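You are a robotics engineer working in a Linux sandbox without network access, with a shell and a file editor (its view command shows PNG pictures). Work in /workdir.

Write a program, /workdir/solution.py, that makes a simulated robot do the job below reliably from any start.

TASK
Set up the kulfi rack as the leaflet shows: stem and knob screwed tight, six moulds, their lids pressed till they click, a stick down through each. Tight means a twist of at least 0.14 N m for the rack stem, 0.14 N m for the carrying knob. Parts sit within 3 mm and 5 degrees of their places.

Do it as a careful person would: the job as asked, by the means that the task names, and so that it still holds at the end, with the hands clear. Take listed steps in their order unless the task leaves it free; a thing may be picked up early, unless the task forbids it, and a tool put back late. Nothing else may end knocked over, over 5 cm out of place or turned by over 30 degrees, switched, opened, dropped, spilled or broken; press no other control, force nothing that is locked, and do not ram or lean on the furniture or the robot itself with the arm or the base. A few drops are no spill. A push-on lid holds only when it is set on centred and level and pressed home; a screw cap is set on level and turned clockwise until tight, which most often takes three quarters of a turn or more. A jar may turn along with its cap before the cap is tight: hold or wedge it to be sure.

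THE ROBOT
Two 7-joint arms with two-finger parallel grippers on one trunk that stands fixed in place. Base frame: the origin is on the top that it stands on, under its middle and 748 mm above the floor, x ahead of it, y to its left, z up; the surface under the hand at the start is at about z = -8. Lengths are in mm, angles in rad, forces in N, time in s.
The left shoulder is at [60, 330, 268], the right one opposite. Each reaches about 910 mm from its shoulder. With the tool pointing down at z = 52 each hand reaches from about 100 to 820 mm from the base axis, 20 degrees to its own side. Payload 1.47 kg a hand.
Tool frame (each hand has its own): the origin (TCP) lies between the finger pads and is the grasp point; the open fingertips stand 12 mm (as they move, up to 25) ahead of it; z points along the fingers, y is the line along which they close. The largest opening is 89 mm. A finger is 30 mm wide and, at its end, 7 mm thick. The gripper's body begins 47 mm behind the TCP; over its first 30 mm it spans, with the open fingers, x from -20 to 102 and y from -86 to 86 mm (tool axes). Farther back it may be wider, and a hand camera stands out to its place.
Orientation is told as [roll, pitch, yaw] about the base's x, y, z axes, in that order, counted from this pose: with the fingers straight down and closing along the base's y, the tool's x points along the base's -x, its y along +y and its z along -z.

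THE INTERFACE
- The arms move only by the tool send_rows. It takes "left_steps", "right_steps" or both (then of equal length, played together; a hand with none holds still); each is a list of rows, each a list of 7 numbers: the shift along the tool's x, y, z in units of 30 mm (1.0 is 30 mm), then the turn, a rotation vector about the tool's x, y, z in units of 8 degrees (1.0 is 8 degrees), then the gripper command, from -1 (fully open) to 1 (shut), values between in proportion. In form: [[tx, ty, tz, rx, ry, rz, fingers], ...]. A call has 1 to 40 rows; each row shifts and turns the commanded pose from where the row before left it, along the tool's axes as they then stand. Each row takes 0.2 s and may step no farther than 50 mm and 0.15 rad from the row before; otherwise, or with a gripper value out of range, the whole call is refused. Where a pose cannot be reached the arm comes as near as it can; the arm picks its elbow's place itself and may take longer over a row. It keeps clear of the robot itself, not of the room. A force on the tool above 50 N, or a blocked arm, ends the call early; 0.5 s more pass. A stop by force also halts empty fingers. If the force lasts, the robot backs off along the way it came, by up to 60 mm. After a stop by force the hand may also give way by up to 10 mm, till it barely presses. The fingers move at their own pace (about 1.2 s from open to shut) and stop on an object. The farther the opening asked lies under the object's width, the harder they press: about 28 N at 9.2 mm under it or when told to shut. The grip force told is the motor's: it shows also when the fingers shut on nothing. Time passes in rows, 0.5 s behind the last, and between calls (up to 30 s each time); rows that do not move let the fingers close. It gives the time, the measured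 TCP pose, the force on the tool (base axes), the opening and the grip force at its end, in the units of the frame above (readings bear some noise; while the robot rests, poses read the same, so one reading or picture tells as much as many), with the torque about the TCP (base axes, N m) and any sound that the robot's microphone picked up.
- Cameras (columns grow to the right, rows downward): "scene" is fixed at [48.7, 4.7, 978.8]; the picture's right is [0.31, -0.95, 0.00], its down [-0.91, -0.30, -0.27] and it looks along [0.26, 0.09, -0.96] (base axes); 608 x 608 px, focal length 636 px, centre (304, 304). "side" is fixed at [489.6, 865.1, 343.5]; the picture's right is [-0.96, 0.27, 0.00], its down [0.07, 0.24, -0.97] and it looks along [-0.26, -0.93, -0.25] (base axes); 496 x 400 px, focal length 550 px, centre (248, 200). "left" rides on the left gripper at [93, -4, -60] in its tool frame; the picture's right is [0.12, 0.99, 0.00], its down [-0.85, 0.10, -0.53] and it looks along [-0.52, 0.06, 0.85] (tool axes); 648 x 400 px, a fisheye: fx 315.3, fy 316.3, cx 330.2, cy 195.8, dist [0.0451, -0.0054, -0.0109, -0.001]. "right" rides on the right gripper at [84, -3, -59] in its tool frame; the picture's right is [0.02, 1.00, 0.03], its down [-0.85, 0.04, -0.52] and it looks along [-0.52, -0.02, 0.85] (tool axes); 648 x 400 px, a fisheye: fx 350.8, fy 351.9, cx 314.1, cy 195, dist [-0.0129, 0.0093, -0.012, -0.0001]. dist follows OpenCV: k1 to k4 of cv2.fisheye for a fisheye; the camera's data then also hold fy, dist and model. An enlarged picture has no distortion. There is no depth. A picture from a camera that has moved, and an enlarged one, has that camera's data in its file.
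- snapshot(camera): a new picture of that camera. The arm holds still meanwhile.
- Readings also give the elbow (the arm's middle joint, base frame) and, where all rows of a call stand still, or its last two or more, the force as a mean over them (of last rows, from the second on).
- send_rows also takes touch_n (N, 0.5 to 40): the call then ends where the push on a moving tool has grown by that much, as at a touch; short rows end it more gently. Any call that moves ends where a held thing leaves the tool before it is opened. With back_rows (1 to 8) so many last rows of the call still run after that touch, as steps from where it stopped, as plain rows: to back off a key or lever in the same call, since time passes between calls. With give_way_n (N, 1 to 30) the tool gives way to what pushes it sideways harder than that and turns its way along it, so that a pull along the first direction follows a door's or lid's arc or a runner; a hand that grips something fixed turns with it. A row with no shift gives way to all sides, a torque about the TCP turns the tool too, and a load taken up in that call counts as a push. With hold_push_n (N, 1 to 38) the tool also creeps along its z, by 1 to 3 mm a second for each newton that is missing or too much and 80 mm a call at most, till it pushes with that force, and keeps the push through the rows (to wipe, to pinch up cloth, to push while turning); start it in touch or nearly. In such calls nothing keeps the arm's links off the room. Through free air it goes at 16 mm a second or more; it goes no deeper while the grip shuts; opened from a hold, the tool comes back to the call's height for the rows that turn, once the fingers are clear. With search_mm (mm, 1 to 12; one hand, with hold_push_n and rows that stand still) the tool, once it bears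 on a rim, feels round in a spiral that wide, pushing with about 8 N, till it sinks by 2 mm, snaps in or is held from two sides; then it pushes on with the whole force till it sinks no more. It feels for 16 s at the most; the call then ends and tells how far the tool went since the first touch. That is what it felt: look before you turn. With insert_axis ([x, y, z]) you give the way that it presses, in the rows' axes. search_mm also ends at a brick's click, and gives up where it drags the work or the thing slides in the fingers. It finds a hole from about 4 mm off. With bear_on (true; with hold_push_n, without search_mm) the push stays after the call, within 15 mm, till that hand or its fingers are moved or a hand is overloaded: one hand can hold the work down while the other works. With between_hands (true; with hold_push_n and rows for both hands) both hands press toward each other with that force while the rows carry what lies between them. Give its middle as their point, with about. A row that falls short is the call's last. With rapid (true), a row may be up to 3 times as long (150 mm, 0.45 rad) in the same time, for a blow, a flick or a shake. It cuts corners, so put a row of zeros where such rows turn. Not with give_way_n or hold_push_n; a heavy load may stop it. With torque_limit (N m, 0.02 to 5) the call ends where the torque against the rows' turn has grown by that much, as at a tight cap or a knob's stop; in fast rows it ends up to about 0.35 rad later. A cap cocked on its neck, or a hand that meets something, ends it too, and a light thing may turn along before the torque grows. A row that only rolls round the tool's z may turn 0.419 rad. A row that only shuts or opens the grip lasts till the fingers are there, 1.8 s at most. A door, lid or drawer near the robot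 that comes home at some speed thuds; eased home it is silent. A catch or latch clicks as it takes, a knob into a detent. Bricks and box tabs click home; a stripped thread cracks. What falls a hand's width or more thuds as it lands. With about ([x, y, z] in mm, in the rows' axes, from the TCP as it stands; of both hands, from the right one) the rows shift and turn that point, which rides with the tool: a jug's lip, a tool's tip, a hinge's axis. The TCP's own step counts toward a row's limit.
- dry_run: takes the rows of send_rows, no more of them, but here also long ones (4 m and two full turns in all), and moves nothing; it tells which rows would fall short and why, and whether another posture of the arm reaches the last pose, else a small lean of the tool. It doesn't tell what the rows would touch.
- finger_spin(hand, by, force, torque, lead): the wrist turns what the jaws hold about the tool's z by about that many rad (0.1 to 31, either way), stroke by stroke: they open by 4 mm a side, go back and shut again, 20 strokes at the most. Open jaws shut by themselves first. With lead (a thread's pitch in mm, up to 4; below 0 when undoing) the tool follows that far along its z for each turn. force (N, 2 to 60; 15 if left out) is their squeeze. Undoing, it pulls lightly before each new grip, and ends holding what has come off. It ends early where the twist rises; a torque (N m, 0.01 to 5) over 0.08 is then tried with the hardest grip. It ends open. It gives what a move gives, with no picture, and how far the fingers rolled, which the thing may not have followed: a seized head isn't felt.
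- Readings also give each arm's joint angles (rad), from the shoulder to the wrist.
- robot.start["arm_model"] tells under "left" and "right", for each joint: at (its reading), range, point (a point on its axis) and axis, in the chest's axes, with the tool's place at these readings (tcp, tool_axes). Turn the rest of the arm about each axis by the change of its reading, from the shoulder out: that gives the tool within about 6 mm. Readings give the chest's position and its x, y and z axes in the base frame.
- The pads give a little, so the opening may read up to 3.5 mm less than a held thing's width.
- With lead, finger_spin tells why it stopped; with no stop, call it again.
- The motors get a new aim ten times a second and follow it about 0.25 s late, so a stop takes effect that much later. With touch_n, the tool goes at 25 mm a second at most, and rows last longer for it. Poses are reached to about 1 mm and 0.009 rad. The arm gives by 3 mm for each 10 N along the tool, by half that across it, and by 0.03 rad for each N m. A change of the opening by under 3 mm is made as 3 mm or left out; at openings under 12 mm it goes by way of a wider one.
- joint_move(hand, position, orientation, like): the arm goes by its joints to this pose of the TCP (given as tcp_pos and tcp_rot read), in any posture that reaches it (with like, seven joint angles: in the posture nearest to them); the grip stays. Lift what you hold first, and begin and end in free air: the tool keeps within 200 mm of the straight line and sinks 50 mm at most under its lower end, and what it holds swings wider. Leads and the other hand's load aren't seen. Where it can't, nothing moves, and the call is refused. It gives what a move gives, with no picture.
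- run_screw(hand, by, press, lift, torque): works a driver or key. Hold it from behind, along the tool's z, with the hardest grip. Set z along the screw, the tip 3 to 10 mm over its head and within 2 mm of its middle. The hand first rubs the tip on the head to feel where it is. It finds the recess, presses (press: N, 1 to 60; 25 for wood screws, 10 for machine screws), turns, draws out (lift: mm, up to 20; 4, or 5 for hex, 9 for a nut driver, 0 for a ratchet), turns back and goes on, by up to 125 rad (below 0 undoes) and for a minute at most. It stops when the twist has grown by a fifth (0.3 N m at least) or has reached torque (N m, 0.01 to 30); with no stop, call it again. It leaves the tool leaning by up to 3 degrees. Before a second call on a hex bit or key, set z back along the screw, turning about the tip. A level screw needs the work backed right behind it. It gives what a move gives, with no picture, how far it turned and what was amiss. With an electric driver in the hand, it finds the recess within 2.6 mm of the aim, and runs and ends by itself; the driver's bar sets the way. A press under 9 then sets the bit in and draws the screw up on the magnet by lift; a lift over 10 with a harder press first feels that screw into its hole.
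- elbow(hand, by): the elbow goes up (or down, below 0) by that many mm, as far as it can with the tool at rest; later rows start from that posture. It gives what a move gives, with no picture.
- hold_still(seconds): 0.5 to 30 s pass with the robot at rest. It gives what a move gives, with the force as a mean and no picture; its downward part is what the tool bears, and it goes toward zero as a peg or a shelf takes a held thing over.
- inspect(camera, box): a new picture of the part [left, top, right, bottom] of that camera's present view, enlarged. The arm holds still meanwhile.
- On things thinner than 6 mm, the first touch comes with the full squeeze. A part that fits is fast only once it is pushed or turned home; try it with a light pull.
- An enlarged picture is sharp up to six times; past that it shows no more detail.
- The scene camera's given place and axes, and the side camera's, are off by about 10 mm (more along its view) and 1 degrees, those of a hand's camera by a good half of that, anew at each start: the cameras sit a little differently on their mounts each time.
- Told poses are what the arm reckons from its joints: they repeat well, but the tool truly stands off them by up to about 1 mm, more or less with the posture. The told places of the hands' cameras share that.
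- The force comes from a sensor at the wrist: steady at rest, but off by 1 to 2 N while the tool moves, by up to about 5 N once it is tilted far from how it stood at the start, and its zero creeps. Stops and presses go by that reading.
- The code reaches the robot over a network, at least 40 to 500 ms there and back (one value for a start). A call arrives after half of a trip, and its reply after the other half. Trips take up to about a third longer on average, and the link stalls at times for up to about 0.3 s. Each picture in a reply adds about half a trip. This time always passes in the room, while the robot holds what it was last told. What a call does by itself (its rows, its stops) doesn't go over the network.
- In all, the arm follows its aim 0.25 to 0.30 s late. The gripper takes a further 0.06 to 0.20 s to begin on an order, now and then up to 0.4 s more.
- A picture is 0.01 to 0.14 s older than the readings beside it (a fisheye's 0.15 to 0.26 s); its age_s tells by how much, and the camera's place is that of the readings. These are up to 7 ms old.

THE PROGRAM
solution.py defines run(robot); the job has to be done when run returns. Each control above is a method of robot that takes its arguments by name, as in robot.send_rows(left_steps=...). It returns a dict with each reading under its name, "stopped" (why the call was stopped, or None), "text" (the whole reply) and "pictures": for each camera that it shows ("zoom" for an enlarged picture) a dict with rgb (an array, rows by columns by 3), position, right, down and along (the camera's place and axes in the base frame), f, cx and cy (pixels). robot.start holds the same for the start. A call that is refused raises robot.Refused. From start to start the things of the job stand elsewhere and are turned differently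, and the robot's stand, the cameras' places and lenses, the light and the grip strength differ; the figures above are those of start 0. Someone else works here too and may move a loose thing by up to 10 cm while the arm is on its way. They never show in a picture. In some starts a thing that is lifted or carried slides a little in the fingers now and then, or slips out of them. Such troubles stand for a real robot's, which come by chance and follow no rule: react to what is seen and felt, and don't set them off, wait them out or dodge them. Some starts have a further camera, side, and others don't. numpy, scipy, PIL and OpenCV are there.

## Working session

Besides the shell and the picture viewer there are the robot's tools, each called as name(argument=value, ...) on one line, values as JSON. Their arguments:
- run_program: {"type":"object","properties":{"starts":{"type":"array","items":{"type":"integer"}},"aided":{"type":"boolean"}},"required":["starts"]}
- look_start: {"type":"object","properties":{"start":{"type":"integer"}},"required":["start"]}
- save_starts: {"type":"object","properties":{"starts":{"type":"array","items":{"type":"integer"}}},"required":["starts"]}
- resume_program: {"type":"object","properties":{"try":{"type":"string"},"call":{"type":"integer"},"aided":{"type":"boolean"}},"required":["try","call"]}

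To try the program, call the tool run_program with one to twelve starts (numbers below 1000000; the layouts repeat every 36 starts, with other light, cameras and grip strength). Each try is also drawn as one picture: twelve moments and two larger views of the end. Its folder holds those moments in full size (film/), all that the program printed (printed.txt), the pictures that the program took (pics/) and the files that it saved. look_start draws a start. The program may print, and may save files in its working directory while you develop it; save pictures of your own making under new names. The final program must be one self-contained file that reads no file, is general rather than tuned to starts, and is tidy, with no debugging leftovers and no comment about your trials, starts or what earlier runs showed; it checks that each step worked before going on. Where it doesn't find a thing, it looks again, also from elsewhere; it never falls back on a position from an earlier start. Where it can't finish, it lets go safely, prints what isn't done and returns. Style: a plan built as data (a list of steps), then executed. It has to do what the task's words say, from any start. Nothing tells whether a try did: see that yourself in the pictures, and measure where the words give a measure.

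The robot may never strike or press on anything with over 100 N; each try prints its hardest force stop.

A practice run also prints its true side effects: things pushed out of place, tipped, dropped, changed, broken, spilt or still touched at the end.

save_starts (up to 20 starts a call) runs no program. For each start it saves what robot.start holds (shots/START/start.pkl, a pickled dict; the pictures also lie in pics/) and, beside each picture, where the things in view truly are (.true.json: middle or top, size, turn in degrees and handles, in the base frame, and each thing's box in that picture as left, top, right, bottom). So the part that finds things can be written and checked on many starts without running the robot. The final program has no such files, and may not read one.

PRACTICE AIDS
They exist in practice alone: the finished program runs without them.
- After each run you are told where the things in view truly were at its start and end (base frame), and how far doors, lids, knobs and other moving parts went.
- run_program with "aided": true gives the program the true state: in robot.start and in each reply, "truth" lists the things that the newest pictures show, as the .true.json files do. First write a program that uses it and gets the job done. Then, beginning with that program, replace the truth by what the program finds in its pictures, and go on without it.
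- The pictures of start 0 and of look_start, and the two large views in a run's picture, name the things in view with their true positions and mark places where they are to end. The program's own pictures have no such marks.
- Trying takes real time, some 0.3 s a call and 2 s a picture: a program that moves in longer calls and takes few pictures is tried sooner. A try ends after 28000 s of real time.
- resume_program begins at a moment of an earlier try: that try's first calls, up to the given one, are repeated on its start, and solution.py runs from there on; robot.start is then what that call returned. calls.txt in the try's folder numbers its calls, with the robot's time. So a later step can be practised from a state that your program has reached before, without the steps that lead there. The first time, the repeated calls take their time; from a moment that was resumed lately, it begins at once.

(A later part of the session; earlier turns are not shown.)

View /workdir/w/v.png

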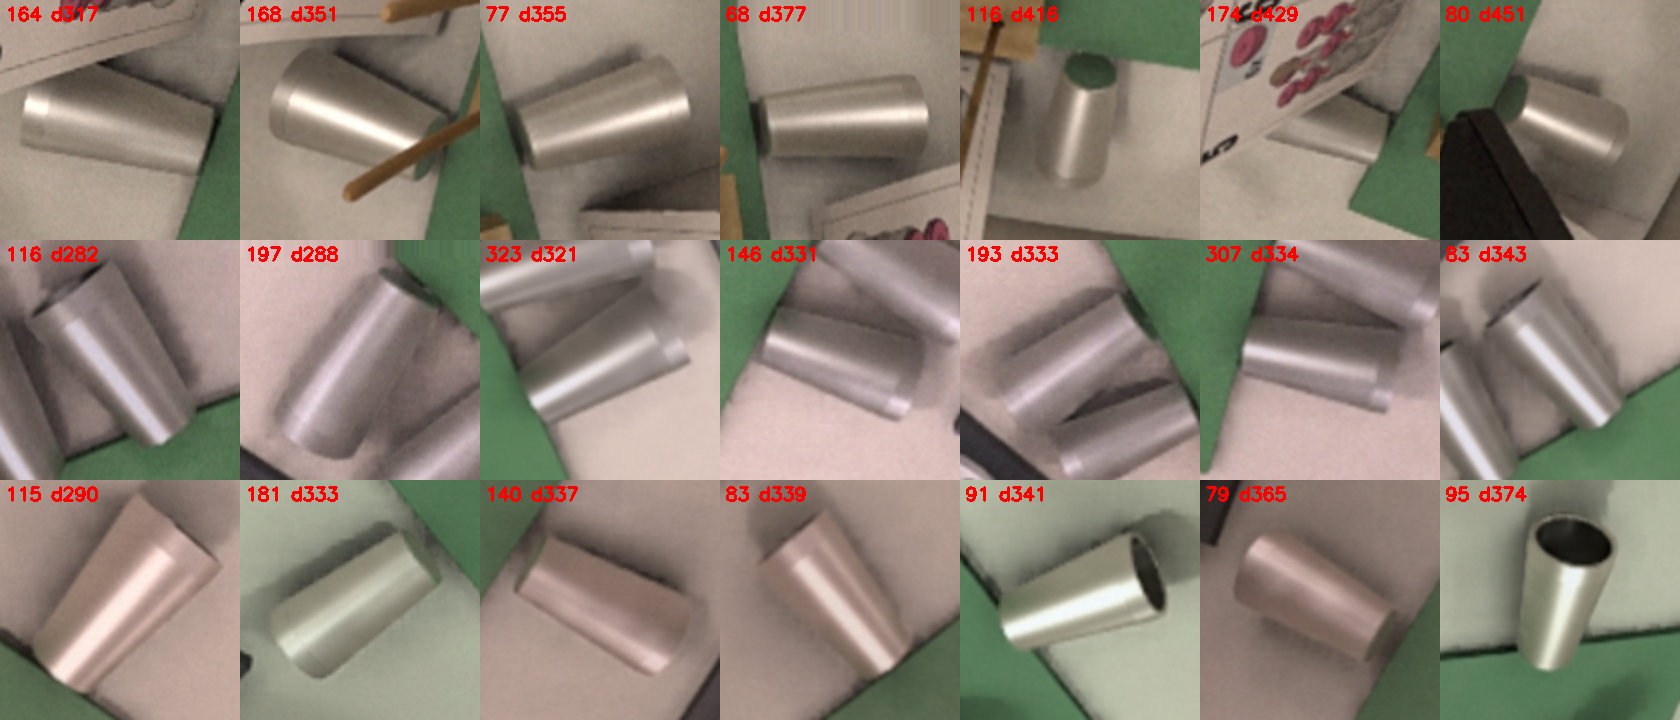

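```bash
cd /workdir && wc -l src/* && cat src/a_geom.py src/b_view.py src/c_shapes.py
```

```text
   81 src/a_geom.py
  182 src/b_view.py
  254 src/c_shapes.py
  134 src/d_arm.py
  158 src/e_hand.py
  286 src/f_world.py
  243 src/g_find.py
  168 src/h_scout.py
  130 src/i_handle.py
  244 src/j_assemble.py
   60 src/z_run.py
 1940 total
import itertools
from dataclasses import dataclass, field, replace
from functools import partial

import cv2
import numpy as np
from scipy.spatial.transform import Rotation

# ---------------------------------------------------------------- geometry

EX, EY, EZ = np.eye(3)
TOOL_ZERO = np.diag([-1.0, 1.0, -1.0])
HANDS = ("left", "right")


def norm(v):
    return np.linalg.norm(v, axis=-1)


def unit(v):
    v = np.asarray(v, float)
    return v / np.maximum(norm(v), 1e-9)[..., None]


def wrap(angle):
    return (angle + np.pi) % (2 * np.pi) - np.pi


def heading(angle):
    """Level unit vector(s) at an angle from x."""
    return np.stack([np.cos(angle), np.sin(angle), np.zeros_like(angle)], -1)


def angle_between(a, b):
    return float(np.arccos(np.clip(unit(a) @ unit(b), -1, 1)))


def frame(axes=np.eye(3), origin=(0, 0, 0)):
    pose = np.eye(4)
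    pose[:3, :3], pose[:3, 3] = axes, origin
    return pose


def shift(vector):
    return frame(origin=vector)


def turn(rotvec):
    return frame(cv2.Rodrigues(np.array(rotvec, float))[0])


def nudge(x):
    """Pose from three shifts and a rotation vector."""
    return shift(x[:3]) @ turn(x[3:6])


def rotvec(pose):
    return Rotation.from_matrix(pose[..., :3, :3]).as_rotvec()


def inverse(pose):
    return np.linalg.inv(pose)


def carry(pose, points):
    return np.asarray(points, float) @ pose[:3, :3].T + pose[:3, 3]


def onto(pose, goal):
    """The motion of least turn that lays a frame's origin and z on those of another."""
    hinge = unit(np.cross(pose[:3, 2], goal[:3, 2]))
    return shift(goal[:3, 3]) @ turn(hinge * angle_between(pose[:3, 2], goal[:3, 2])) @ shift(-pose[:3, 3])


def about(axes, x):
    """The motion that a nudge makes when it is given in a frame's axes."""
    return axes @ nudge(x) @ inverse(axes)


def sized(pose, scale):
    return pose @ np.diag([scale, scale, scale, 1.0])


# ---------------------------------------------------------------- pictures

class View:
    """A picture with its lens, its place in the base frame and the fingers that stand in it."""

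    def __init__(self, picture, correction=np.eye(4), fingers=()):
        axes = np.array([picture["right"], picture["down"], picture["along"]], float).T
        self.told = frame(Rotation.from_matrix(axes).as_matrix(), picture["position"])
        self.pose, self.fingers = self.told @ correction, list(fingers)
        self.rgb = np.asarray(picture["rgb"], np.float32)
        self.size = np.array(self.rgb.shape[1::-1])
        self.focal = np.array([picture["f"], picture.get("fy", picture["f"])], float)
        self.centre = np.array([picture["cx"], picture["cy"]], float) - 0.5
        self.fisheye = picture.get("model") == "fisheye"
        self.dist = np.array(picture.get("dist", np.zeros(4)), float)
        self.smooth = cv2.GaussianBlur(self.rgb, (0, 0), 1.0)

    @property
    def eye(self):
        return self.pose[:3, 3]

    def lens(self, local):
        """Pixels of points given in the camera's own frame."""
        if self.fisheye:
            radius = np.maximum(norm(local[..., :2]), 1e-9)
            angle = np.arctan2(radius, local[..., 2])
            bend = np.polyval([*self.dist[::-1], 1.0], np.minimum(angle, 1.3) ** 2)
            flat = local[..., :2] * (angle * bend / radius)[..., None]
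        else:
            flat = local[..., :2] / np.maximum(local[..., 2:], 1e-3)
        return self.centre + self.focal * flat

    def project(self, points):
        return self.lens(carry(inverse(self.pose), points))

    def rays(self, pixels):
        flat = (np.asarray(pixels, float) - self.centre) / self.focal
        depth = np.ones(flat.shape[:-1])
        if self.fisheye:
            angle = bent = np.maximum(norm(flat), 1e-9)
            for _ in range(6):
                angle = bent / np.polyval([*self.dist[::-1], 1.0], angle ** 2)
            depth = bent / np.tan(angle)
        return unit(np.concatenate([flat, depth[..., None]], -1)) @ self.pose[:3, :3].T

    def at_height(self, pixels, z):
        rays = self.rays(pixels)
        return self.eye + rays * ((z - self.eye[2]) / rays[..., 2])[..., None]

    def shows(self, pixels, border=4):
        return np.all((pixels >= border) & (pixels < self.size - border), -1)

    def sample(self, pixels, image=None):
        """Colours at an array of pixels shaped (rows, columns, 2)."""
        image = self.smooth if image is None else image
        pixels = np.clip(pixels, -50, 5000).astype(np.float32)
        return cv2.remap(image, pixels, None, cv2.INTER_LINEAR, borderMode=cv2.BORDER_REPLICATE)

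    def from_above(self, centre, span):
        """The picture as if the camera looked straight down, with a pixel to the mm at the centre's height."""
        steps = np.arange(-span, span + 1.0)
        pixels = self.project(centre + steps[:, None] * EX - steps[:, None, None] * EY)
        x, y, z = self.eye - centre
        return View({"rgb": self.sample(pixels, self.rgb) * self.shows(pixels, 0)[..., None],
                     "position": self.eye, "right": EX, "down": -EY, "along": -EZ,
                     "f": z, "cx": span + 0.5 + x, "cy": span + 0.5 - y})


def edge_field(image, blur, floor=2.5):
    """Edge direction at each pixel as a doubled angle, fading out where edges are weak."""
    gx = cv2.Sobel(image, cv2.CV_32F, 1, 0, scale=1 / 8)
    gy = cv2.Sobel(image, cv2.CV_32F, 0, 1, scale=1 / 8)
    xx, yy, xy = (gx * gx).mean(2), (gy * gy).mean(2), (gx * gy).mean(2)
    energy = xx + yy
    level = cv2.dilate(energy, np.ones((3, 3))) + floor ** 2
    return cv2.GaussianBlur(np.dstack([xx - yy, 2 * xy]) / level[..., None], (0, 0), blur)


def doubled(normals):
    return np.stack([normals[..., 0] ** 2 - normals[..., 1] ** 2, 2 * normals[..., 0] * normals[..., 1]], -1)


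def trace(view, local, points, tangents):
    """Pixels and unit normals of model edges; local takes the model into the camera's frame."""
    pixels = view.lens(carry(local, points))
    way = unit(view.lens(carry(local, points + 0.1 * tangents)) - pixels)
    return pixels, np.stack([-way[..., 1], way[..., 0]], -1)


def slide_scores(edges, pixels, normals, reach):
    """How well an outline lies on an edge field, for each shift of up to reach pixels."""
    low = np.floor(pixels.min(0)).astype(int)
    spot = np.round(pixels - low).astype(int)
    stamp = np.zeros((*(spot.max(0) + 1)[::-1], 2), np.float32)
    np.add.at(stamp, (spot[:, 1], spot[:, 0]), doubled(normals) / len(spot))
    window = cv2.warpAffine(edges, np.float32([[1, 0, reach - low[0]], [0, 1, reach - low[1]]]),
                            (stamp.shape[1] + 2 * reach, stamp.shape[0] + 2 * reach))
    return cv2.matchTemplate(window, stamp, cv2.TM_CCORR)


def best_slide(edges, pixels, normals, reach):
    return np.array(cv2.minMaxLoc(slide_scores(edges, pixels, normals, reach))[3]) - reach


def nearest_edges(view, pixels, normals, reach):
    """For each outline point, the offset along its normal to the likeliest edge, and a weight."""
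    half = int(np.ceil(reach)) + 2
    steps = np.arange(-half, half + 1.0)
    line = pixels[:, None] + steps[:, None] * normals[:, None]
    side = 1.5 * np.stack([normals[:, 1], -normals[:, 0]], -1)[:, None]
    before, middle, after = (view.sample(line + k * side) for k in (-1, 0, 1))
    mean = (before + middle + after) / 3
    across = norm(mean[:, 2:] - mean[:, :-2]) / 2
    askew = norm(after - before)[:, 2:-2] / 3
    left, peak, right = across[:, :-2], across[:, 1:-1], across[:, 2:]
    offsets = steps[2:-2] + np.clip(0.5 * (right - left) / np.maximum(2 * peak - left - right, 1e-6), -0.5, 0.5)
    is_edge = (peak >= left) & (peak > right) & (peak > 2.0) & (askew < 0.5 * peak)
    merit = is_edge * np.sqrt(peak) * np.exp(-2 * (offsets / reach) ** 2)
    pick = np.arange(len(pixels)), merit.argmax(1)
    return offsets[pick], is_edge[pick] * peak[pick] / (peak[pick] + 4.0)


def support(pixels, normals, met):
    """How well an outline is met all round: the geometric mean of the shares that are met on its four sides."""
    spokes = pixels - pixels.mean(0)
    axes = np.linalg.eigh(spokes.T @ spokes)[1]
    facing = np.abs(normals @ axes).argmax(1)
    sides = 2 * facing + ((spokes @ axes)[np.arange(len(facing)), facing] > 0)
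    return float(np.prod((np.bincount(sides, met, 4) + 0.3) / (np.bincount(sides, None, 4) + 1)) ** 0.25)


def fit_edges(sights, spread, slide=0.0, reaches=(2.5, 1.8, 1.2, 0.8, 0.6, 0.6)):
    """Fit parameters so that model edges lie on picture edges.

    A sight is (view, outline, local): outline(eye) gives the model's visible edge points and tangents,
    local(x) takes the model into the camera's frame. spread is each parameter's expected size, slide how
    far (mm) each outline is first searched for. Gives x and each sight's support.
    """
    spread = np.asarray(spread, float)
    x = np.zeros(len(spread))
    shares = [0.0] * len(sights)
    for reach in ((None,) if slide else ()) + tuple(reaches):
        matches = []
        for index, (view, outline, local) in enumerate(sights):
            pose = local(x)
            points, tangents = outline(inverse(pose)[:3, 3])
            pixels, normals = trace(view, pose, points, tangents)
            seen = view.shows(pixels)
            if seen.sum() < 12:
                shares[index] = 0.0
                continue
            points, pixels, normals = points[seen], pixels[seen], normals[seen]
            per_mm = view.focal[0] / norm(carry(pose, points.mean(0)))
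            if reach is None:
                edges = edge_field(view.smooth, max(1.0, 0.5 * per_mm))
                offsets = normals @ best_slide(edges, pixels, normals, int(slide * per_mm) + 1)
                weights, tolerance = np.ones(len(points)), 3.0 * slide * per_mm
            else:
                offsets, weights = nearest_edges(view, pixels, normals, max(2.0, reach * per_mm))
                tolerance = max(0.5, 0.3 * reach * per_mm)
                shares[index] = support(pixels, normals, (weights > 0) & (np.abs(offsets) < max(0.8, 0.35 * per_mm)))
            matches.append((view, local, points, pixels + offsets[:, None] * normals, normals, weights,
                            np.full(len(points), tolerance)))
        if not matches:
            break

        def misses(values):
            return np.concatenate([np.sum((view.lens(carry(local(values), points)) - goals) * normals, 1)
                                   for view, local, points, goals, normals, _, _ in matches])

        weights, tolerance = (np.concatenate([match[k] for match in matches]) for k in (5, 6))
        miss = misses(x)
        slopes = np.array([(misses(x + 1e-3 * step) - miss) / 1e-3 for step in np.diag(spread)]).T
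        change = np.zeros(len(x))
        for _ in range(6):
            trust = weights / (1 + ((miss + slopes @ change) / tolerance) ** 2) / 9.0
            change = -np.linalg.solve(slopes.T @ (slopes * trust[:, None]) + np.eye(len(x)),
                                      slopes.T @ (miss * trust) + x / spread)
        x = x + change * spread
    return x, shares


# ---------------------------------------------------------------- the kit
# Sizes are in mm for a kit of scale 1; the scale is measured on the rack.

class Solid:
    """A box, or a cylinder about its z, given by its middle and half sizes."""

    def __init__(self, pose, half, cylinder=False):
        self.middle, self.into = pose[:3, 3], inverse(pose)
        self.half, self.cylinder = np.array(half, float), cylinder

    def distance(self, points):
        local = np.abs(carry(self.into, points))
        if self.cylinder:
            gap = np.stack([norm(local[..., :2]), local[..., 2]], -1) - self.half[1:]
        else:
            gap = local - self.half
        return norm(np.maximum(gap, 0)) + np.minimum(gap.max(-1), 0)


def post(pose, radius, low, high):
    return Solid(pose @ shift(EZ * (low + high) / 2), (radius, radius, (high - low) / 2), cylinder=True)


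def box(pose, low, high):
    return Solid(pose @ shift(np.add(low, high) / 2), np.subtract(high, low) / 2)


def circle(radius, z):
    angles = np.linspace(0, 2 * np.pi, int(np.clip(2.5 * radius, 24, 120)), endpoint=False)
    return radius * heading(angles) + z * EZ, heading(angles + np.pi / 2)


def line(begin, end, spacing=3.0):
    count = max(2, int(norm(np.subtract(end, begin)) / spacing))
    return np.linspace(begin, end, 2 * count + 1)[1::2], np.tile(unit(np.subtract(end, begin)), (count, 1))


def joined(curves):
    return tuple(np.concatenate(column) for column in zip(*curves))


# The least and the most log(red / green) and log(blue / green) of each material.
STEEL = (-0.8, -0.6), (0.35, 0.4)
PINK = (0.3, -0.03), (2.0, 1.0)
BROWN = (0.12, -1.3), (1.1, -0.02)
TAN = (0.0, -1.3), (0.6, -0.15)
SIGHT_STEPS = np.array([1, 2, 4, 7, 11, 16, 22, 30, 40, 52, 66, 82, 100, 125, 155])[:, None, None]


@dataclass(frozen=True)
class Shape:
    """A round part, told by (radius, height) pairs above its foot."""
    profile: tuple      # its outside, from foot to top
    marks: tuple        # circles within its end faces
    bulk: tuple         # (radius, low, high) of cylinders that contain it
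    colour: tuple
    slope: float        # of its axis when it lies on its side
    grip_height: float
    grip_width: float
    grip_depth: float   # how far the fingertips reach past the gripped place

    @property
    def height(self):
        return self.profile[-1][1]

    @property
    def radius(self):
        return max(radius for radius, _ in self.profile)

    def hides(self, points, eye):
        probes = points + SIGHT_STEPS * unit(eye - points)
        radii, heights = np.array(self.profile).T
        return (norm(probes[..., :2]) < np.interp(probes[..., 2], heights, radii, 0, 0) - 0.05).any(0)

    def outline(self, eye):
        ways = unit(np.diff([(0, 0), *self.profile, (0, self.height)], axis=0))
        curves = [circle(*corner) for corner, bend in zip(self.profile, norm(np.diff(ways, axis=0))) if bend > 0.4]
        for (r0, z0), (r1, z1) in zip(self.profile, self.profile[1:]):
            if z1 - z0 < 5:
                continue
            graze = (r0 + (r1 - r0) * (eye[2] - z0) / (z1 - z0)) / max(norm(eye[:2]), 1e-6)
            for side in (-1, 1) if abs(graze) < 1 else ():
                out = heading(np.arctan2(eye[1], eye[0]) + side * np.arccos(graze))
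                curves.append(line(r0 * out + z0 * EZ, r1 * out + z1 * EZ))
        points, tangents = joined(curves)
        seen = ~self.hides(points, eye)
        facing = [circle(r, z) for r, z in self.marks if (eye[2] > z + 10 if z > self.height / 2 else eye[2] < -10)]
        return joined([(points[seen], tangents[seen])] + facing)

    def solids(self, pose, scale):
        return [post(pose, *(scale * np.array(piece))) for piece in self.bulk]

    def hull(self):
        return np.concatenate([circle(radius, z)[0][::4] for radius, low, high in self.bulk
                               for z in np.linspace(low, high, int((high - low) / 25) + 2)])

    def rest(self, yaw, tilt):
        """Its pose on level ground, with its top over the origin."""
        pose = turn(EZ * yaw) @ turn(EY * tilt) @ shift(-EZ * self.height)
        lowest = min(z * np.cos(tilt) - radius * np.sin(tilt) for radius, z in self.profile) + pose[2, 3]
        return shift(-EZ * lowest) @ pose

    def rests(self, fallen):
        """Groups of the ways in which it may rest."""
        if not fallen:
            return [[np.eye(4)]]
        yaws = np.linspace(0, 2 * np.pi, 20 + int(self.height ** 2 / 250), endpoint=False)
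        return [[self.rest(yaw, np.pi / 2 - self.slope) for yaw in yaws], [self.rest(0, np.pi)]]


@dataclass(frozen=True)
class Block:
    """A wooden block in whose holes parts of one kind stand."""
    half: tuple
    height: float
    holds: str
    holes: tuple
    colour: tuple = TAN

    def outline(self, eye):
        corners = np.array([(1, 1), (-1, 1), (-1, -1), (1, -1), (1, 1)]) * self.half
        return joined([line((*a, z), (*b, z)) for a, b in zip(corners, corners[1:]) for z in (0, self.height)
                       if z or (eye[:2] - a) @ unit(a + b) > 40])

    def solids(self, pose, scale):
        x, y = scale * np.array(self.half)
        return [box(pose, (-x, -y, 0), (x, y, scale * self.height))]

    def rests(self, fallen):
        yaws = np.linspace(-np.pi / 4, np.pi / 4, int(0.45 * self.half[1]))
        return [] if fallen else [[turn(EZ * yaw) for yaw in yaws]]


SHAPES = {
    "stick block": Block((22.8, 136), 27.5, "stick", (-115, -69, -23, 23, 69, 115)),
    "stem block": Block((30, 30), 25.5, "stem", (0,)),
    "lid": Shape(((17, 0), (19.4, 6.9), (23.5, 7), (23.5, 16), (22.5, 17)), ((5, 17), (2.9, 14), (2.9, 0)),
                 ((19.4, 0, 7), (23.5, 7, 17)), PINK, 0, 12, 47, 4.5),
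    "knob": Shape(((12, 0), (12, 16), (18, 16.1), (18, 28), (13, 33)), (),
                  ((12, 0, 16), (18, 16, 33)), BROWN, 0, 22, 36, 10),
    "mould": Shape(((16.5, 0), (22.5, 70), (22.5, 80)), ((20.1, 80),),
                   ((19.5, 0, 36), (22.5, 36, 80)), STEEL, 0.086, 75, 45, 12),
    "stem": Shape(((9, 0), (9, 85), (13.1, 85.1), (13.1, 100), (3, 100.1), (3, 111), (2, 112)), (),
                  ((9, 0, 85), (13, 85, 100), (3, 100, 112)), STEEL, 0.048, 92.5, 26, 12),
    "stick": Shape(((1.3, 0), (2.3, 3), (2.3, 127), (1.3, 130)), (),
                   ((2.5, 0, 130),), TAN, 0, 119, 4.6, 11),
}
COUNTS = {"stick block": 1, "stem block": 1, "lid": 6, "knob": 1, "mould": 6, "stem": 1, "stick": 6}
SEATS = [turn(EZ * k * np.pi / 3) @ shift((64, 0, 0)) for k in range(6)]
PLATE_RADIUS, PLATE_TOP = 90, 5
RING_OUTER, RING_INNER, RING_TOP = 24, 21.3, 43
HUB = Shape(((11, 5), (11, 50), (3, 50.1), (3, 63), (2, 64)), (), ((11, 0, 50), (3, 50, 64)), STEEL, 0, 45, 22, 0)
FOOT_HEIGHT = {"stem": 50, "knob": 150, "mould": 5, "lid": 78, "stick": 8}
MAT_THICKNESS, HOLE_FLOOR = 8, 4


@dataclass(eq=False)
class Part:
    """A loose part or a block; its pose is that of its foot, with z along its axis."""
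    kind: str
    pose: np.ndarray
    scale: float

    @property
    def shape(self):
        return SHAPES[self.kind]

    @property
    def tilt(self):
        return angle_between(self.pose[:3, 2], EZ)

    @property
    def lying(self):
        return 1 < self.tilt < np.pi - 1

    @property
    def middle(self):
        return self.on_axis(self.shape.height / 2)

    @property
    def top(self):
        return self.on_axis(self.shape.height)

    @property
    def width(self):
        return self.shape.grip_width * self.scale

    def on_axis(self, height):
        return carry(self.pose, EZ * height * self.scale)

    def grip(self, lean):
        """The pose, in the part's frame, of a tool that holds it and leans from its axis toward the camera's side."""
        reach = fingertip(self.width) - self.shape.grip_depth
        return shift(EZ * self.shape.grip_height * self.scale) @ turn(EY * lean) @ turn(EX * np.pi) @ shift(-EZ * reach)

    def moved(self, motion):
        return replace(self, pose=motion @ self.pose)

    def outline(self, eye):
        return self.shape.outline(eye)

    def solids(self):
        return self.shape.solids(self.pose, self.scale)

    def hull(self):
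        return carry(sized(self.pose, self.scale), self.shape.hull())


@dataclass(eq=False)
class Rack:
    """The rack and the (kind, seat) pairs that are fitted to it; stem and knob have no seat."""
    pose: np.ndarray
    scale: float
    fitted: list = field(default_factory=list)

    @property
    def top(self):
        """The middle of the rings' tops."""
        return carry(self.pose, EZ * RING_TOP * self.scale)

    def moved(self, motion):
        return replace(self, pose=motion @ self.pose)

    @staticmethod
    def place(kind, seat):
        return (np.eye(4) if seat is None else SEATS[seat]) @ shift(EZ * FOOT_HEIGHT[kind])

    def member(self, kind, seat):
        """A part where it belongs."""
        place = self.place(kind, seat)
        return Part(kind, self.pose @ frame(place[:3, :3], place[:3, 3] * self.scale), self.scale)

    def outline(self, eye):
        members = [(HUB, np.eye(4))] + [(SHAPES[kind], self.place(kind, seat))
                                        for kind, seat in self.fitted if kind != "stick"]
        pieces = [(np.eye(4), circle(PLATE_RADIUS, PLATE_TOP))]
        pieces += [(seat, circle(radius, RING_TOP)) for seat in SEATS for radius in (RING_OUTER, RING_INNER)]
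        pieces += [(place, shape.outline(carry(inverse(place), eye))) for shape, place in members]
        points, tangents, owners = joined([(carry(place, p), t @ place[:3, :3].T, np.full(len(p), id(place)))
                                           for place, (p, t) in pieces])
        seen = np.ones(len(points), bool)
        for shape, place in members:
            others, into = seen & (owners != id(place)), inverse(place)
            seen[others] = ~shape.hides(carry(into, points[others]), carry(into, eye))
        return points[seen], tangents[seen]

    def solids(self):
        solids = [post(self.pose, PLATE_RADIUS * self.scale, 0, RING_TOP * self.scale)]
        solids += HUB.solids(self.pose, self.scale)
        for kind, seat in self.fitted:
            solids += self.member(kind, seat).solids()
        return solids
```

```bash
cd /workdir && cat src/d_arm.py src/e_hand.py
```

```text
# ---------------------------------------------------------------- arms

FULL_OPENING = 89.0
# Balls that cover an arm with its joints at zero: link, then x, y (inward), z from the shoulder, and radius.
ARM_BALLS = np.array([
    (1, 0, 0, -95, 52), (1, 0, 65, -50, 48), (1, 0, 75, 0, 52), (2, 0, 0, 0, 52), (2, 0, 0, 70, 52),
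    (2, 0, 0, 140, 54), (3, 0, 0, 190, 52), (3, 25, -60, 240, 52), (3, 52, -80, 293, 56), (4, 52, 0, 293, 52),
    (4, -25, 0, 380, 52), (4, -25, 0, 450, 50), (5, -25, 0, 495, 46), (5, -25, -55, 535, 36),
    (5, -25, -80, 580, 36), (5, -25, -70, 635, 50), (6, -25, 0, 635, 48), (6, -101, 0, 630, 46),
    (6, -101, 0, 690, 42), (6, -101, 0, 740, 40)], float)


def fingertip(opening):
    """How far the fingertips stand ahead of the TCP; the fingers swing on parallel links."""
    return np.sqrt(55.0 ** 2 - (opening / 2 - 9) ** 2) - 30


def hand_balls(opening, camera):
    """Balls (x, y, z, radius) in the tool frame that cover the gripper and its camera."""
    half, tip = opening / 2, fingertip(opening)
    finger = [(x, half + 3.5, tip - back, 4) for x in (-12, -6, 0, 6, 12) for back in (3.5, 10, 17, 24, 32)]
    finger += [(x, half + 10, tip - back, 5) for x in (-4, 4) for back in (14, 22, 30)]
    finger += [(x, half + out, tip - back, radius) for x in (-6, 6)
               for out, back, radius in ((7, 38, 9), (14, 49, 11), (27, 61, 11))]
    finger += [(0, 0.6 * half + 45, tip - 70 - 0.2 * half, 16), (0, 0.3 * half + 42, -74 - 0.4 * half, 14),
               (0, 28, -72, 28), (0, 24, -100, 32), (0, 16, -130, 36), (-13, 38, -58, 14), (13, 38, -58, 14)]
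    finger += [(-50, 7, z, 12) for z in (-88, -99, -110)]
    body = [(0, 0, -70, 28), (0, 0, -100, 34), (0, 0, -135, 38), (*(camera + (7, 0, -12)), 21)]
    body += [(*(share * (camera + (0, 0, -25)) + (1 - share) * np.array([35, 0, -120])), 10)
             for share in (0.2, 0.45, 0.7)]
    return np.vstack([finger, np.array(finger) * (1, -1, 1, 1), body])


class Arm:
    """Kinematics of one arm; all methods take many postures at once."""

    def __init__(self, start, hand):
        model = start["arm_model"][hand]
        chest = frame(np.array(start["chest axes"]).T, start["chest position"])
        self.side = 1 if hand == "right" else -1
        self.told_at = np.array(model["at"])
        self.low, self.high = np.array(model["range"]).T
        self.points = carry(chest, model["point"])
        self.axes = unit(np.array(model["axis"]) @ chest[:3, :3].T)
        self.shoulder = self.points[0]
        self.told_tool = chest @ frame(np.array(model["tool_axes"]).T, model["tcp"])
        self.twists = np.zeros((7, 4, 4))
        for twist, axis, point in zip(self.twists, self.axes, self.points):
            twist[:3, :3], twist[:3, 3] = np.cross(np.eye(3), axis), np.cross(point, axis)
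        self.ball_links, self.ball_radii = ARM_BALLS[:, 0].astype(int), ARM_BALLS[:, 4]
        upright = np.c_[self.shoulder + ARM_BALLS[:, 1:4] * (1, self.side, 1), np.ones(len(ARM_BALLS))]
        self.ball_places = inverse(self.links(np.zeros(7))[self.ball_links - 1]) @ upright[..., None]

    def links(self, q):
        angle = (q - self.told_at)[..., None, None]
        links = np.eye(4) + np.sin(angle) * self.twists + (1 - np.cos(angle)) * (self.twists @ self.twists)
        for k in range(1, 7):
            links[..., k, :, :] = links[..., k - 1, :, :] @ links[..., k, :, :]
        return links

    def tool(self, q):
        return self.links(q)[..., 6, :, :] @ self.told_tool

    def balls(self, q):
        return (self.links(q)[..., self.ball_links - 1, :, :] @ self.ball_places)[..., :3, 0]

    def leeway(self, q):
        """The least angle that is left to any joint."""
        return np.minimum(q - self.low, self.high - q).min(-1)

    def solve(self, goals, q, rounds):
        """Least-motion inverse kinematics from postures q; gives the postures and which of them arrived."""
        q = np.array(q, float)
        for _ in range(rounds):
            links = self.links(q)
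            tool = links[:, 6] @ self.told_tool
            error = np.c_[(goals[:, :3, 3] - tool[:, :3, 3]) / 400,
                          0.5 * np.cross(tool[:, :3, :3], goals[:, :3, :3], axis=1).sum(2)]
            axes = (links[..., :3, :3] @ self.axes[..., None])[..., 0]
            points = (links[..., :3, :3] @ self.points[..., None])[..., 0] + links[..., :3, 3]
            slopes = np.concatenate([np.cross(axes, tool[:, None, :3, 3] - points) / 400, axes], 2)
            damping = (1e-5 + 0.05 * norm(error) ** 2)[:, None, None] * np.eye(6)
            step = (slopes @ np.linalg.solve(slopes.transpose(0, 2, 1) @ slopes + damping, error[..., None]))[..., 0]
            q += step / np.maximum(1, np.abs(step).max(1, keepdims=True) / 0.5)
        offset = inverse(goals) @ self.tool(q)
        return q, (norm(offset[:, :3, 3]) < 1) & (np.trace(offset, axis1=1, axis2=2) > 3.999)

    def postures(self, goals, styles):
        """For each goal pose and each (elbow swing, forearm roll) style, a posture and whether it arrives."""
        goals = np.repeat(goals, len(styles), 0)
        swing, roll = np.tile(styles, (len(goals) // len(styles), 1)).T
        wrist = goals[:, :3, 3] - 250 * goals[:, :3, 2] - self.shoulder
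        q = np.zeros((len(goals), 7))
        q[:, 0] = self.side * np.arctan2(wrist[:, 1], wrist[:, 0]) - swing
        q[:, 1] = np.interp(norm(wrist[:, :2]), (100, 400, 700), (-0.9, -0.3, 0.9))
        q[:, 2], q[:, 4], q[:, 5] = swing, roll, 1.1 * np.cos(roll)
        q[:, 3] = np.interp(norm(wrist), (150, 700), (2.8, 1.0))
        spin = inverse(self.tool(q)) @ goals
        q[:, 6] = self.side * np.arctan2(spin[:, 1, 0] - spin[:, 0, 1], spin[:, 0, 0] + spin[:, 1, 1])
        q, arrived = self.solve(goals, q, 14)
        return np.where(np.arange(7) == 3, q, wrap(q)), arrived


def between(begin, end, shares):
    """Poses along the straight way from one pose to another."""
    poses = np.tile(begin, (len(shares), 1, 1))
    poses[:, :3, :3] @= Rotation.from_rotvec(np.outer(shares, rotvec(inverse(begin) @ end))).as_matrix()
    poses[:, :3, 3] += np.outer(shares, end[:3, 3] - begin[:3, 3])
    return poses


def gap_to_solids(centres, radii, solids, enough=60.0):
    """The least gap between each set of balls and the solids, up to enough."""
    gaps = np.full(centres.shape[:-2], enough)
    middles = centres.mean(-2)
    spans = (norm(centres - middles[..., None, :]) + radii).max(-1)
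    for solid in solids:
        near = solid.distance(middles) - spans < gaps
        if near.any():
            gaps[near] = np.minimum(gaps[near], (solid.distance(centres[near]) - radii).min(-1))
    return gaps


def gap_to_balls(centres, radii, others, other_radii):
    squares = ((centres ** 2).sum(-1)[..., None] + (others ** 2).sum(-1)[..., None, :]
               - 2 * centres @ np.swapaxes(others, -1, -2))
    return (np.sqrt(np.maximum(squares, 0)) - radii[:, None] - other_radii).min((-1, -2))


def placed(poses, balls):
    """The centres of tool-frame balls at each of the poses."""
    return np.swapaxes(poses[..., :3, :3] @ balls[:, :3].T + poses[..., :3, 3:], -1, -2)


# ---------------------------------------------------------------- hands

ROW_SHIFT, ROW_TURN = 30.0, np.radians(8)


class Trouble(Exception):
    """Something didn't go as planned."""


class NoWay(Trouble):
    """A move can't be made."""


class Link:
    """The robot's controls and its newest readings."""

    def __init__(self, robot):
        self.robot, self.readings = robot, robot.start
        self.clicks = 0     # how many have been heard so far

    def call(self, control, **arguments):
        plain = {name: np.asarray(value).tolist() for name, value in arguments.items()}
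        try:
            reply = getattr(self.robot, control)(**plain)
        except self.robot.Refused as refusal:
            raise NoWay(f"{control} was refused: {refusal}") from None
        if "left_tcp_pos" in reply:
            self.readings = reply
        self.clicks += any(text.startswith("heard") and ("snap" in text or "click" in text)
                           for text in reply["text"].splitlines())
        return reply

    def snapshot(self, camera):
        return self.call("snapshot", camera=camera)["pictures"][camera]

    def enlarge(self, camera, size, pixels):
        """An enlarged picture of the square round some pixels."""
        middle = np.clip((pixels.min(0) + pixels.max(0)) / 2, 0, size)
        half = max(np.ptp(pixels, axis=0).max() / 2, size.max() / 12)
        corners = np.clip([middle - half, middle + half], 0, size)
        return self.call("inspect", camera=camera, box=corners.ravel().astype(int))["pictures"]["zoom"]


class Hand:
    """An arm with its gripper and camera."""

    def __init__(self, link, name):
        self.link, self.name, self.arm = link, name, Arm(link.readings, name)
        self.wide = View(link.readings["pictures"][name])
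        self.mount = inverse(self.pose) @ self.wide.told
        self.correction = np.eye(4)
        self.opening = self.width
        self.parked = self.joints
        self.held = None    # a Part whose pose is in the tool's frame

    def reading(self, key):
        return np.array(self.link.readings[f"{self.name}_{key}"], float)

    @property
    def pose(self):
        axes = Rotation.from_euler("xyz", self.reading("tcp_rot")).as_matrix() @ TOOL_ZERO
        return frame(axes, self.reading("tcp_pos"))

    @property
    def joints(self):
        return self.reading("joint angles")

    @property
    def width(self):
        return float(np.clip(self.reading("width"), 0, FULL_OPENING))

    @property
    def twist(self):
        """The torque against a clockwise turn of the tool."""
        return -float(self.reading("ft_torque") @ self.pose[:3, 2])

    @property
    def load(self):
        """The held part in the base frame."""
        return self.held.moved(self.pose)

    @property
    def camera(self):
        return self.mount @ self.correction

    @property
    def eye(self):
        return carry(self.pose, self.camera[:3, 3])

    def spans(self, part):
        """Whether the shut fingers stand as far apart as a part is wide."""
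        return 0.75 * part.width - 2 < self.width < part.width + 3

    def balls(self, *openings):
        return np.unique(np.vstack([hand_balls(opening, self.mount[:3, 3]) for opening in openings]), axis=0)

    def fingers(self):
        """The fingers as solids, for telling what they hide."""
        half, tip = self.width / 2, fingertip(self.width)
        return [box(self.pose @ turn(EZ * side), (-15, half, tip - back), (15, half + out, tip - front))
                for side in (0, np.pi) for out, back, front in ((8, 40, 0), (14, 40, 10), (38, 90, 40))]

    def send(self, steps, **options):
        """Play steps of (shift in mm, rotation vector in rad) in the tool's axes."""
        rows = np.c_[np.array(steps) / np.repeat([ROW_SHIFT, ROW_TURN], 3),
                     np.full(len(steps), 1 - 2 * self.opening / FULL_OPENING)]
        return self.link.call("send_rows", **{f"{self.name}_steps": rows}, **options)

    def steps_to(self, goal, stride):
        offset = inverse(self.pose) @ goal
        count = int(np.clip(np.ceil(max(norm(offset[:3, 3]) / stride, norm(rotvec(offset)) / 0.12)), 1, 40))
        poses = between(self.pose, goal, np.linspace(0, 1, count + 1))
        steps = inverse(poses[:-1]) @ poses[1:]
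        return np.c_[steps[:, :3, 3], rotvec(steps)]

    def short_of(self, goal):
        return float(norm(goal[:3, 3] - self.pose[:3, 3]))

    def move(self, goal, tolerance=3.0, stride=40.0):
        """Go straight through free air."""
        for _ in range(3):
            stopped = self.send(self.steps_to(goal, stride))["stopped"]
            if stopped:
                raise Trouble(stopped)
            if self.short_of(goal) < tolerance:
                return
        if self.short_of(goal) > tolerance + 2:
            raise NoWay("the arm fell short")

    def feel(self, goal, force, stride=4.0):
        """Go straight and slowly, till the goal or a touch of that force."""
        return self.send(self.steps_to(goal, stride), touch_n=force)

    def swing(self, pose, joints):
        """Go by the joints."""
        angles = Rotation.from_matrix(pose[:3, :3] @ TOOL_ZERO).as_euler("xyz")
        reply = self.link.call("joint_move", hand=self.name, position=pose[:3, 3], orientation=angles, like=joints)
        if reply["stopped"]:
            raise Trouble(reply["stopped"])

    def grip(self, opening):
        opening = min(opening, FULL_OPENING)
        if abs(opening - self.opening) > 1:
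            self.opening = opening
            self.send(np.zeros((1, 6)))

    def settle(self):
        self.link.call("hold_still", seconds=0.5)

    def look(self, points=None, border=0.0):
        """A picture from the resting hand, enlarged round the points if any are given."""
        if points is None:
            return View(self.link.snapshot(self.name), self.correction, self.fingers())
        local = carry(inverse(self.pose @ self.camera), points)
        pixels = self.wide.lens(np.vstack([local - (border, border, 0), local + (border, border, 0)]))
        return View(self.link.enlarge(self.name, self.wide.size, pixels), self.correction, self.fingers())
```

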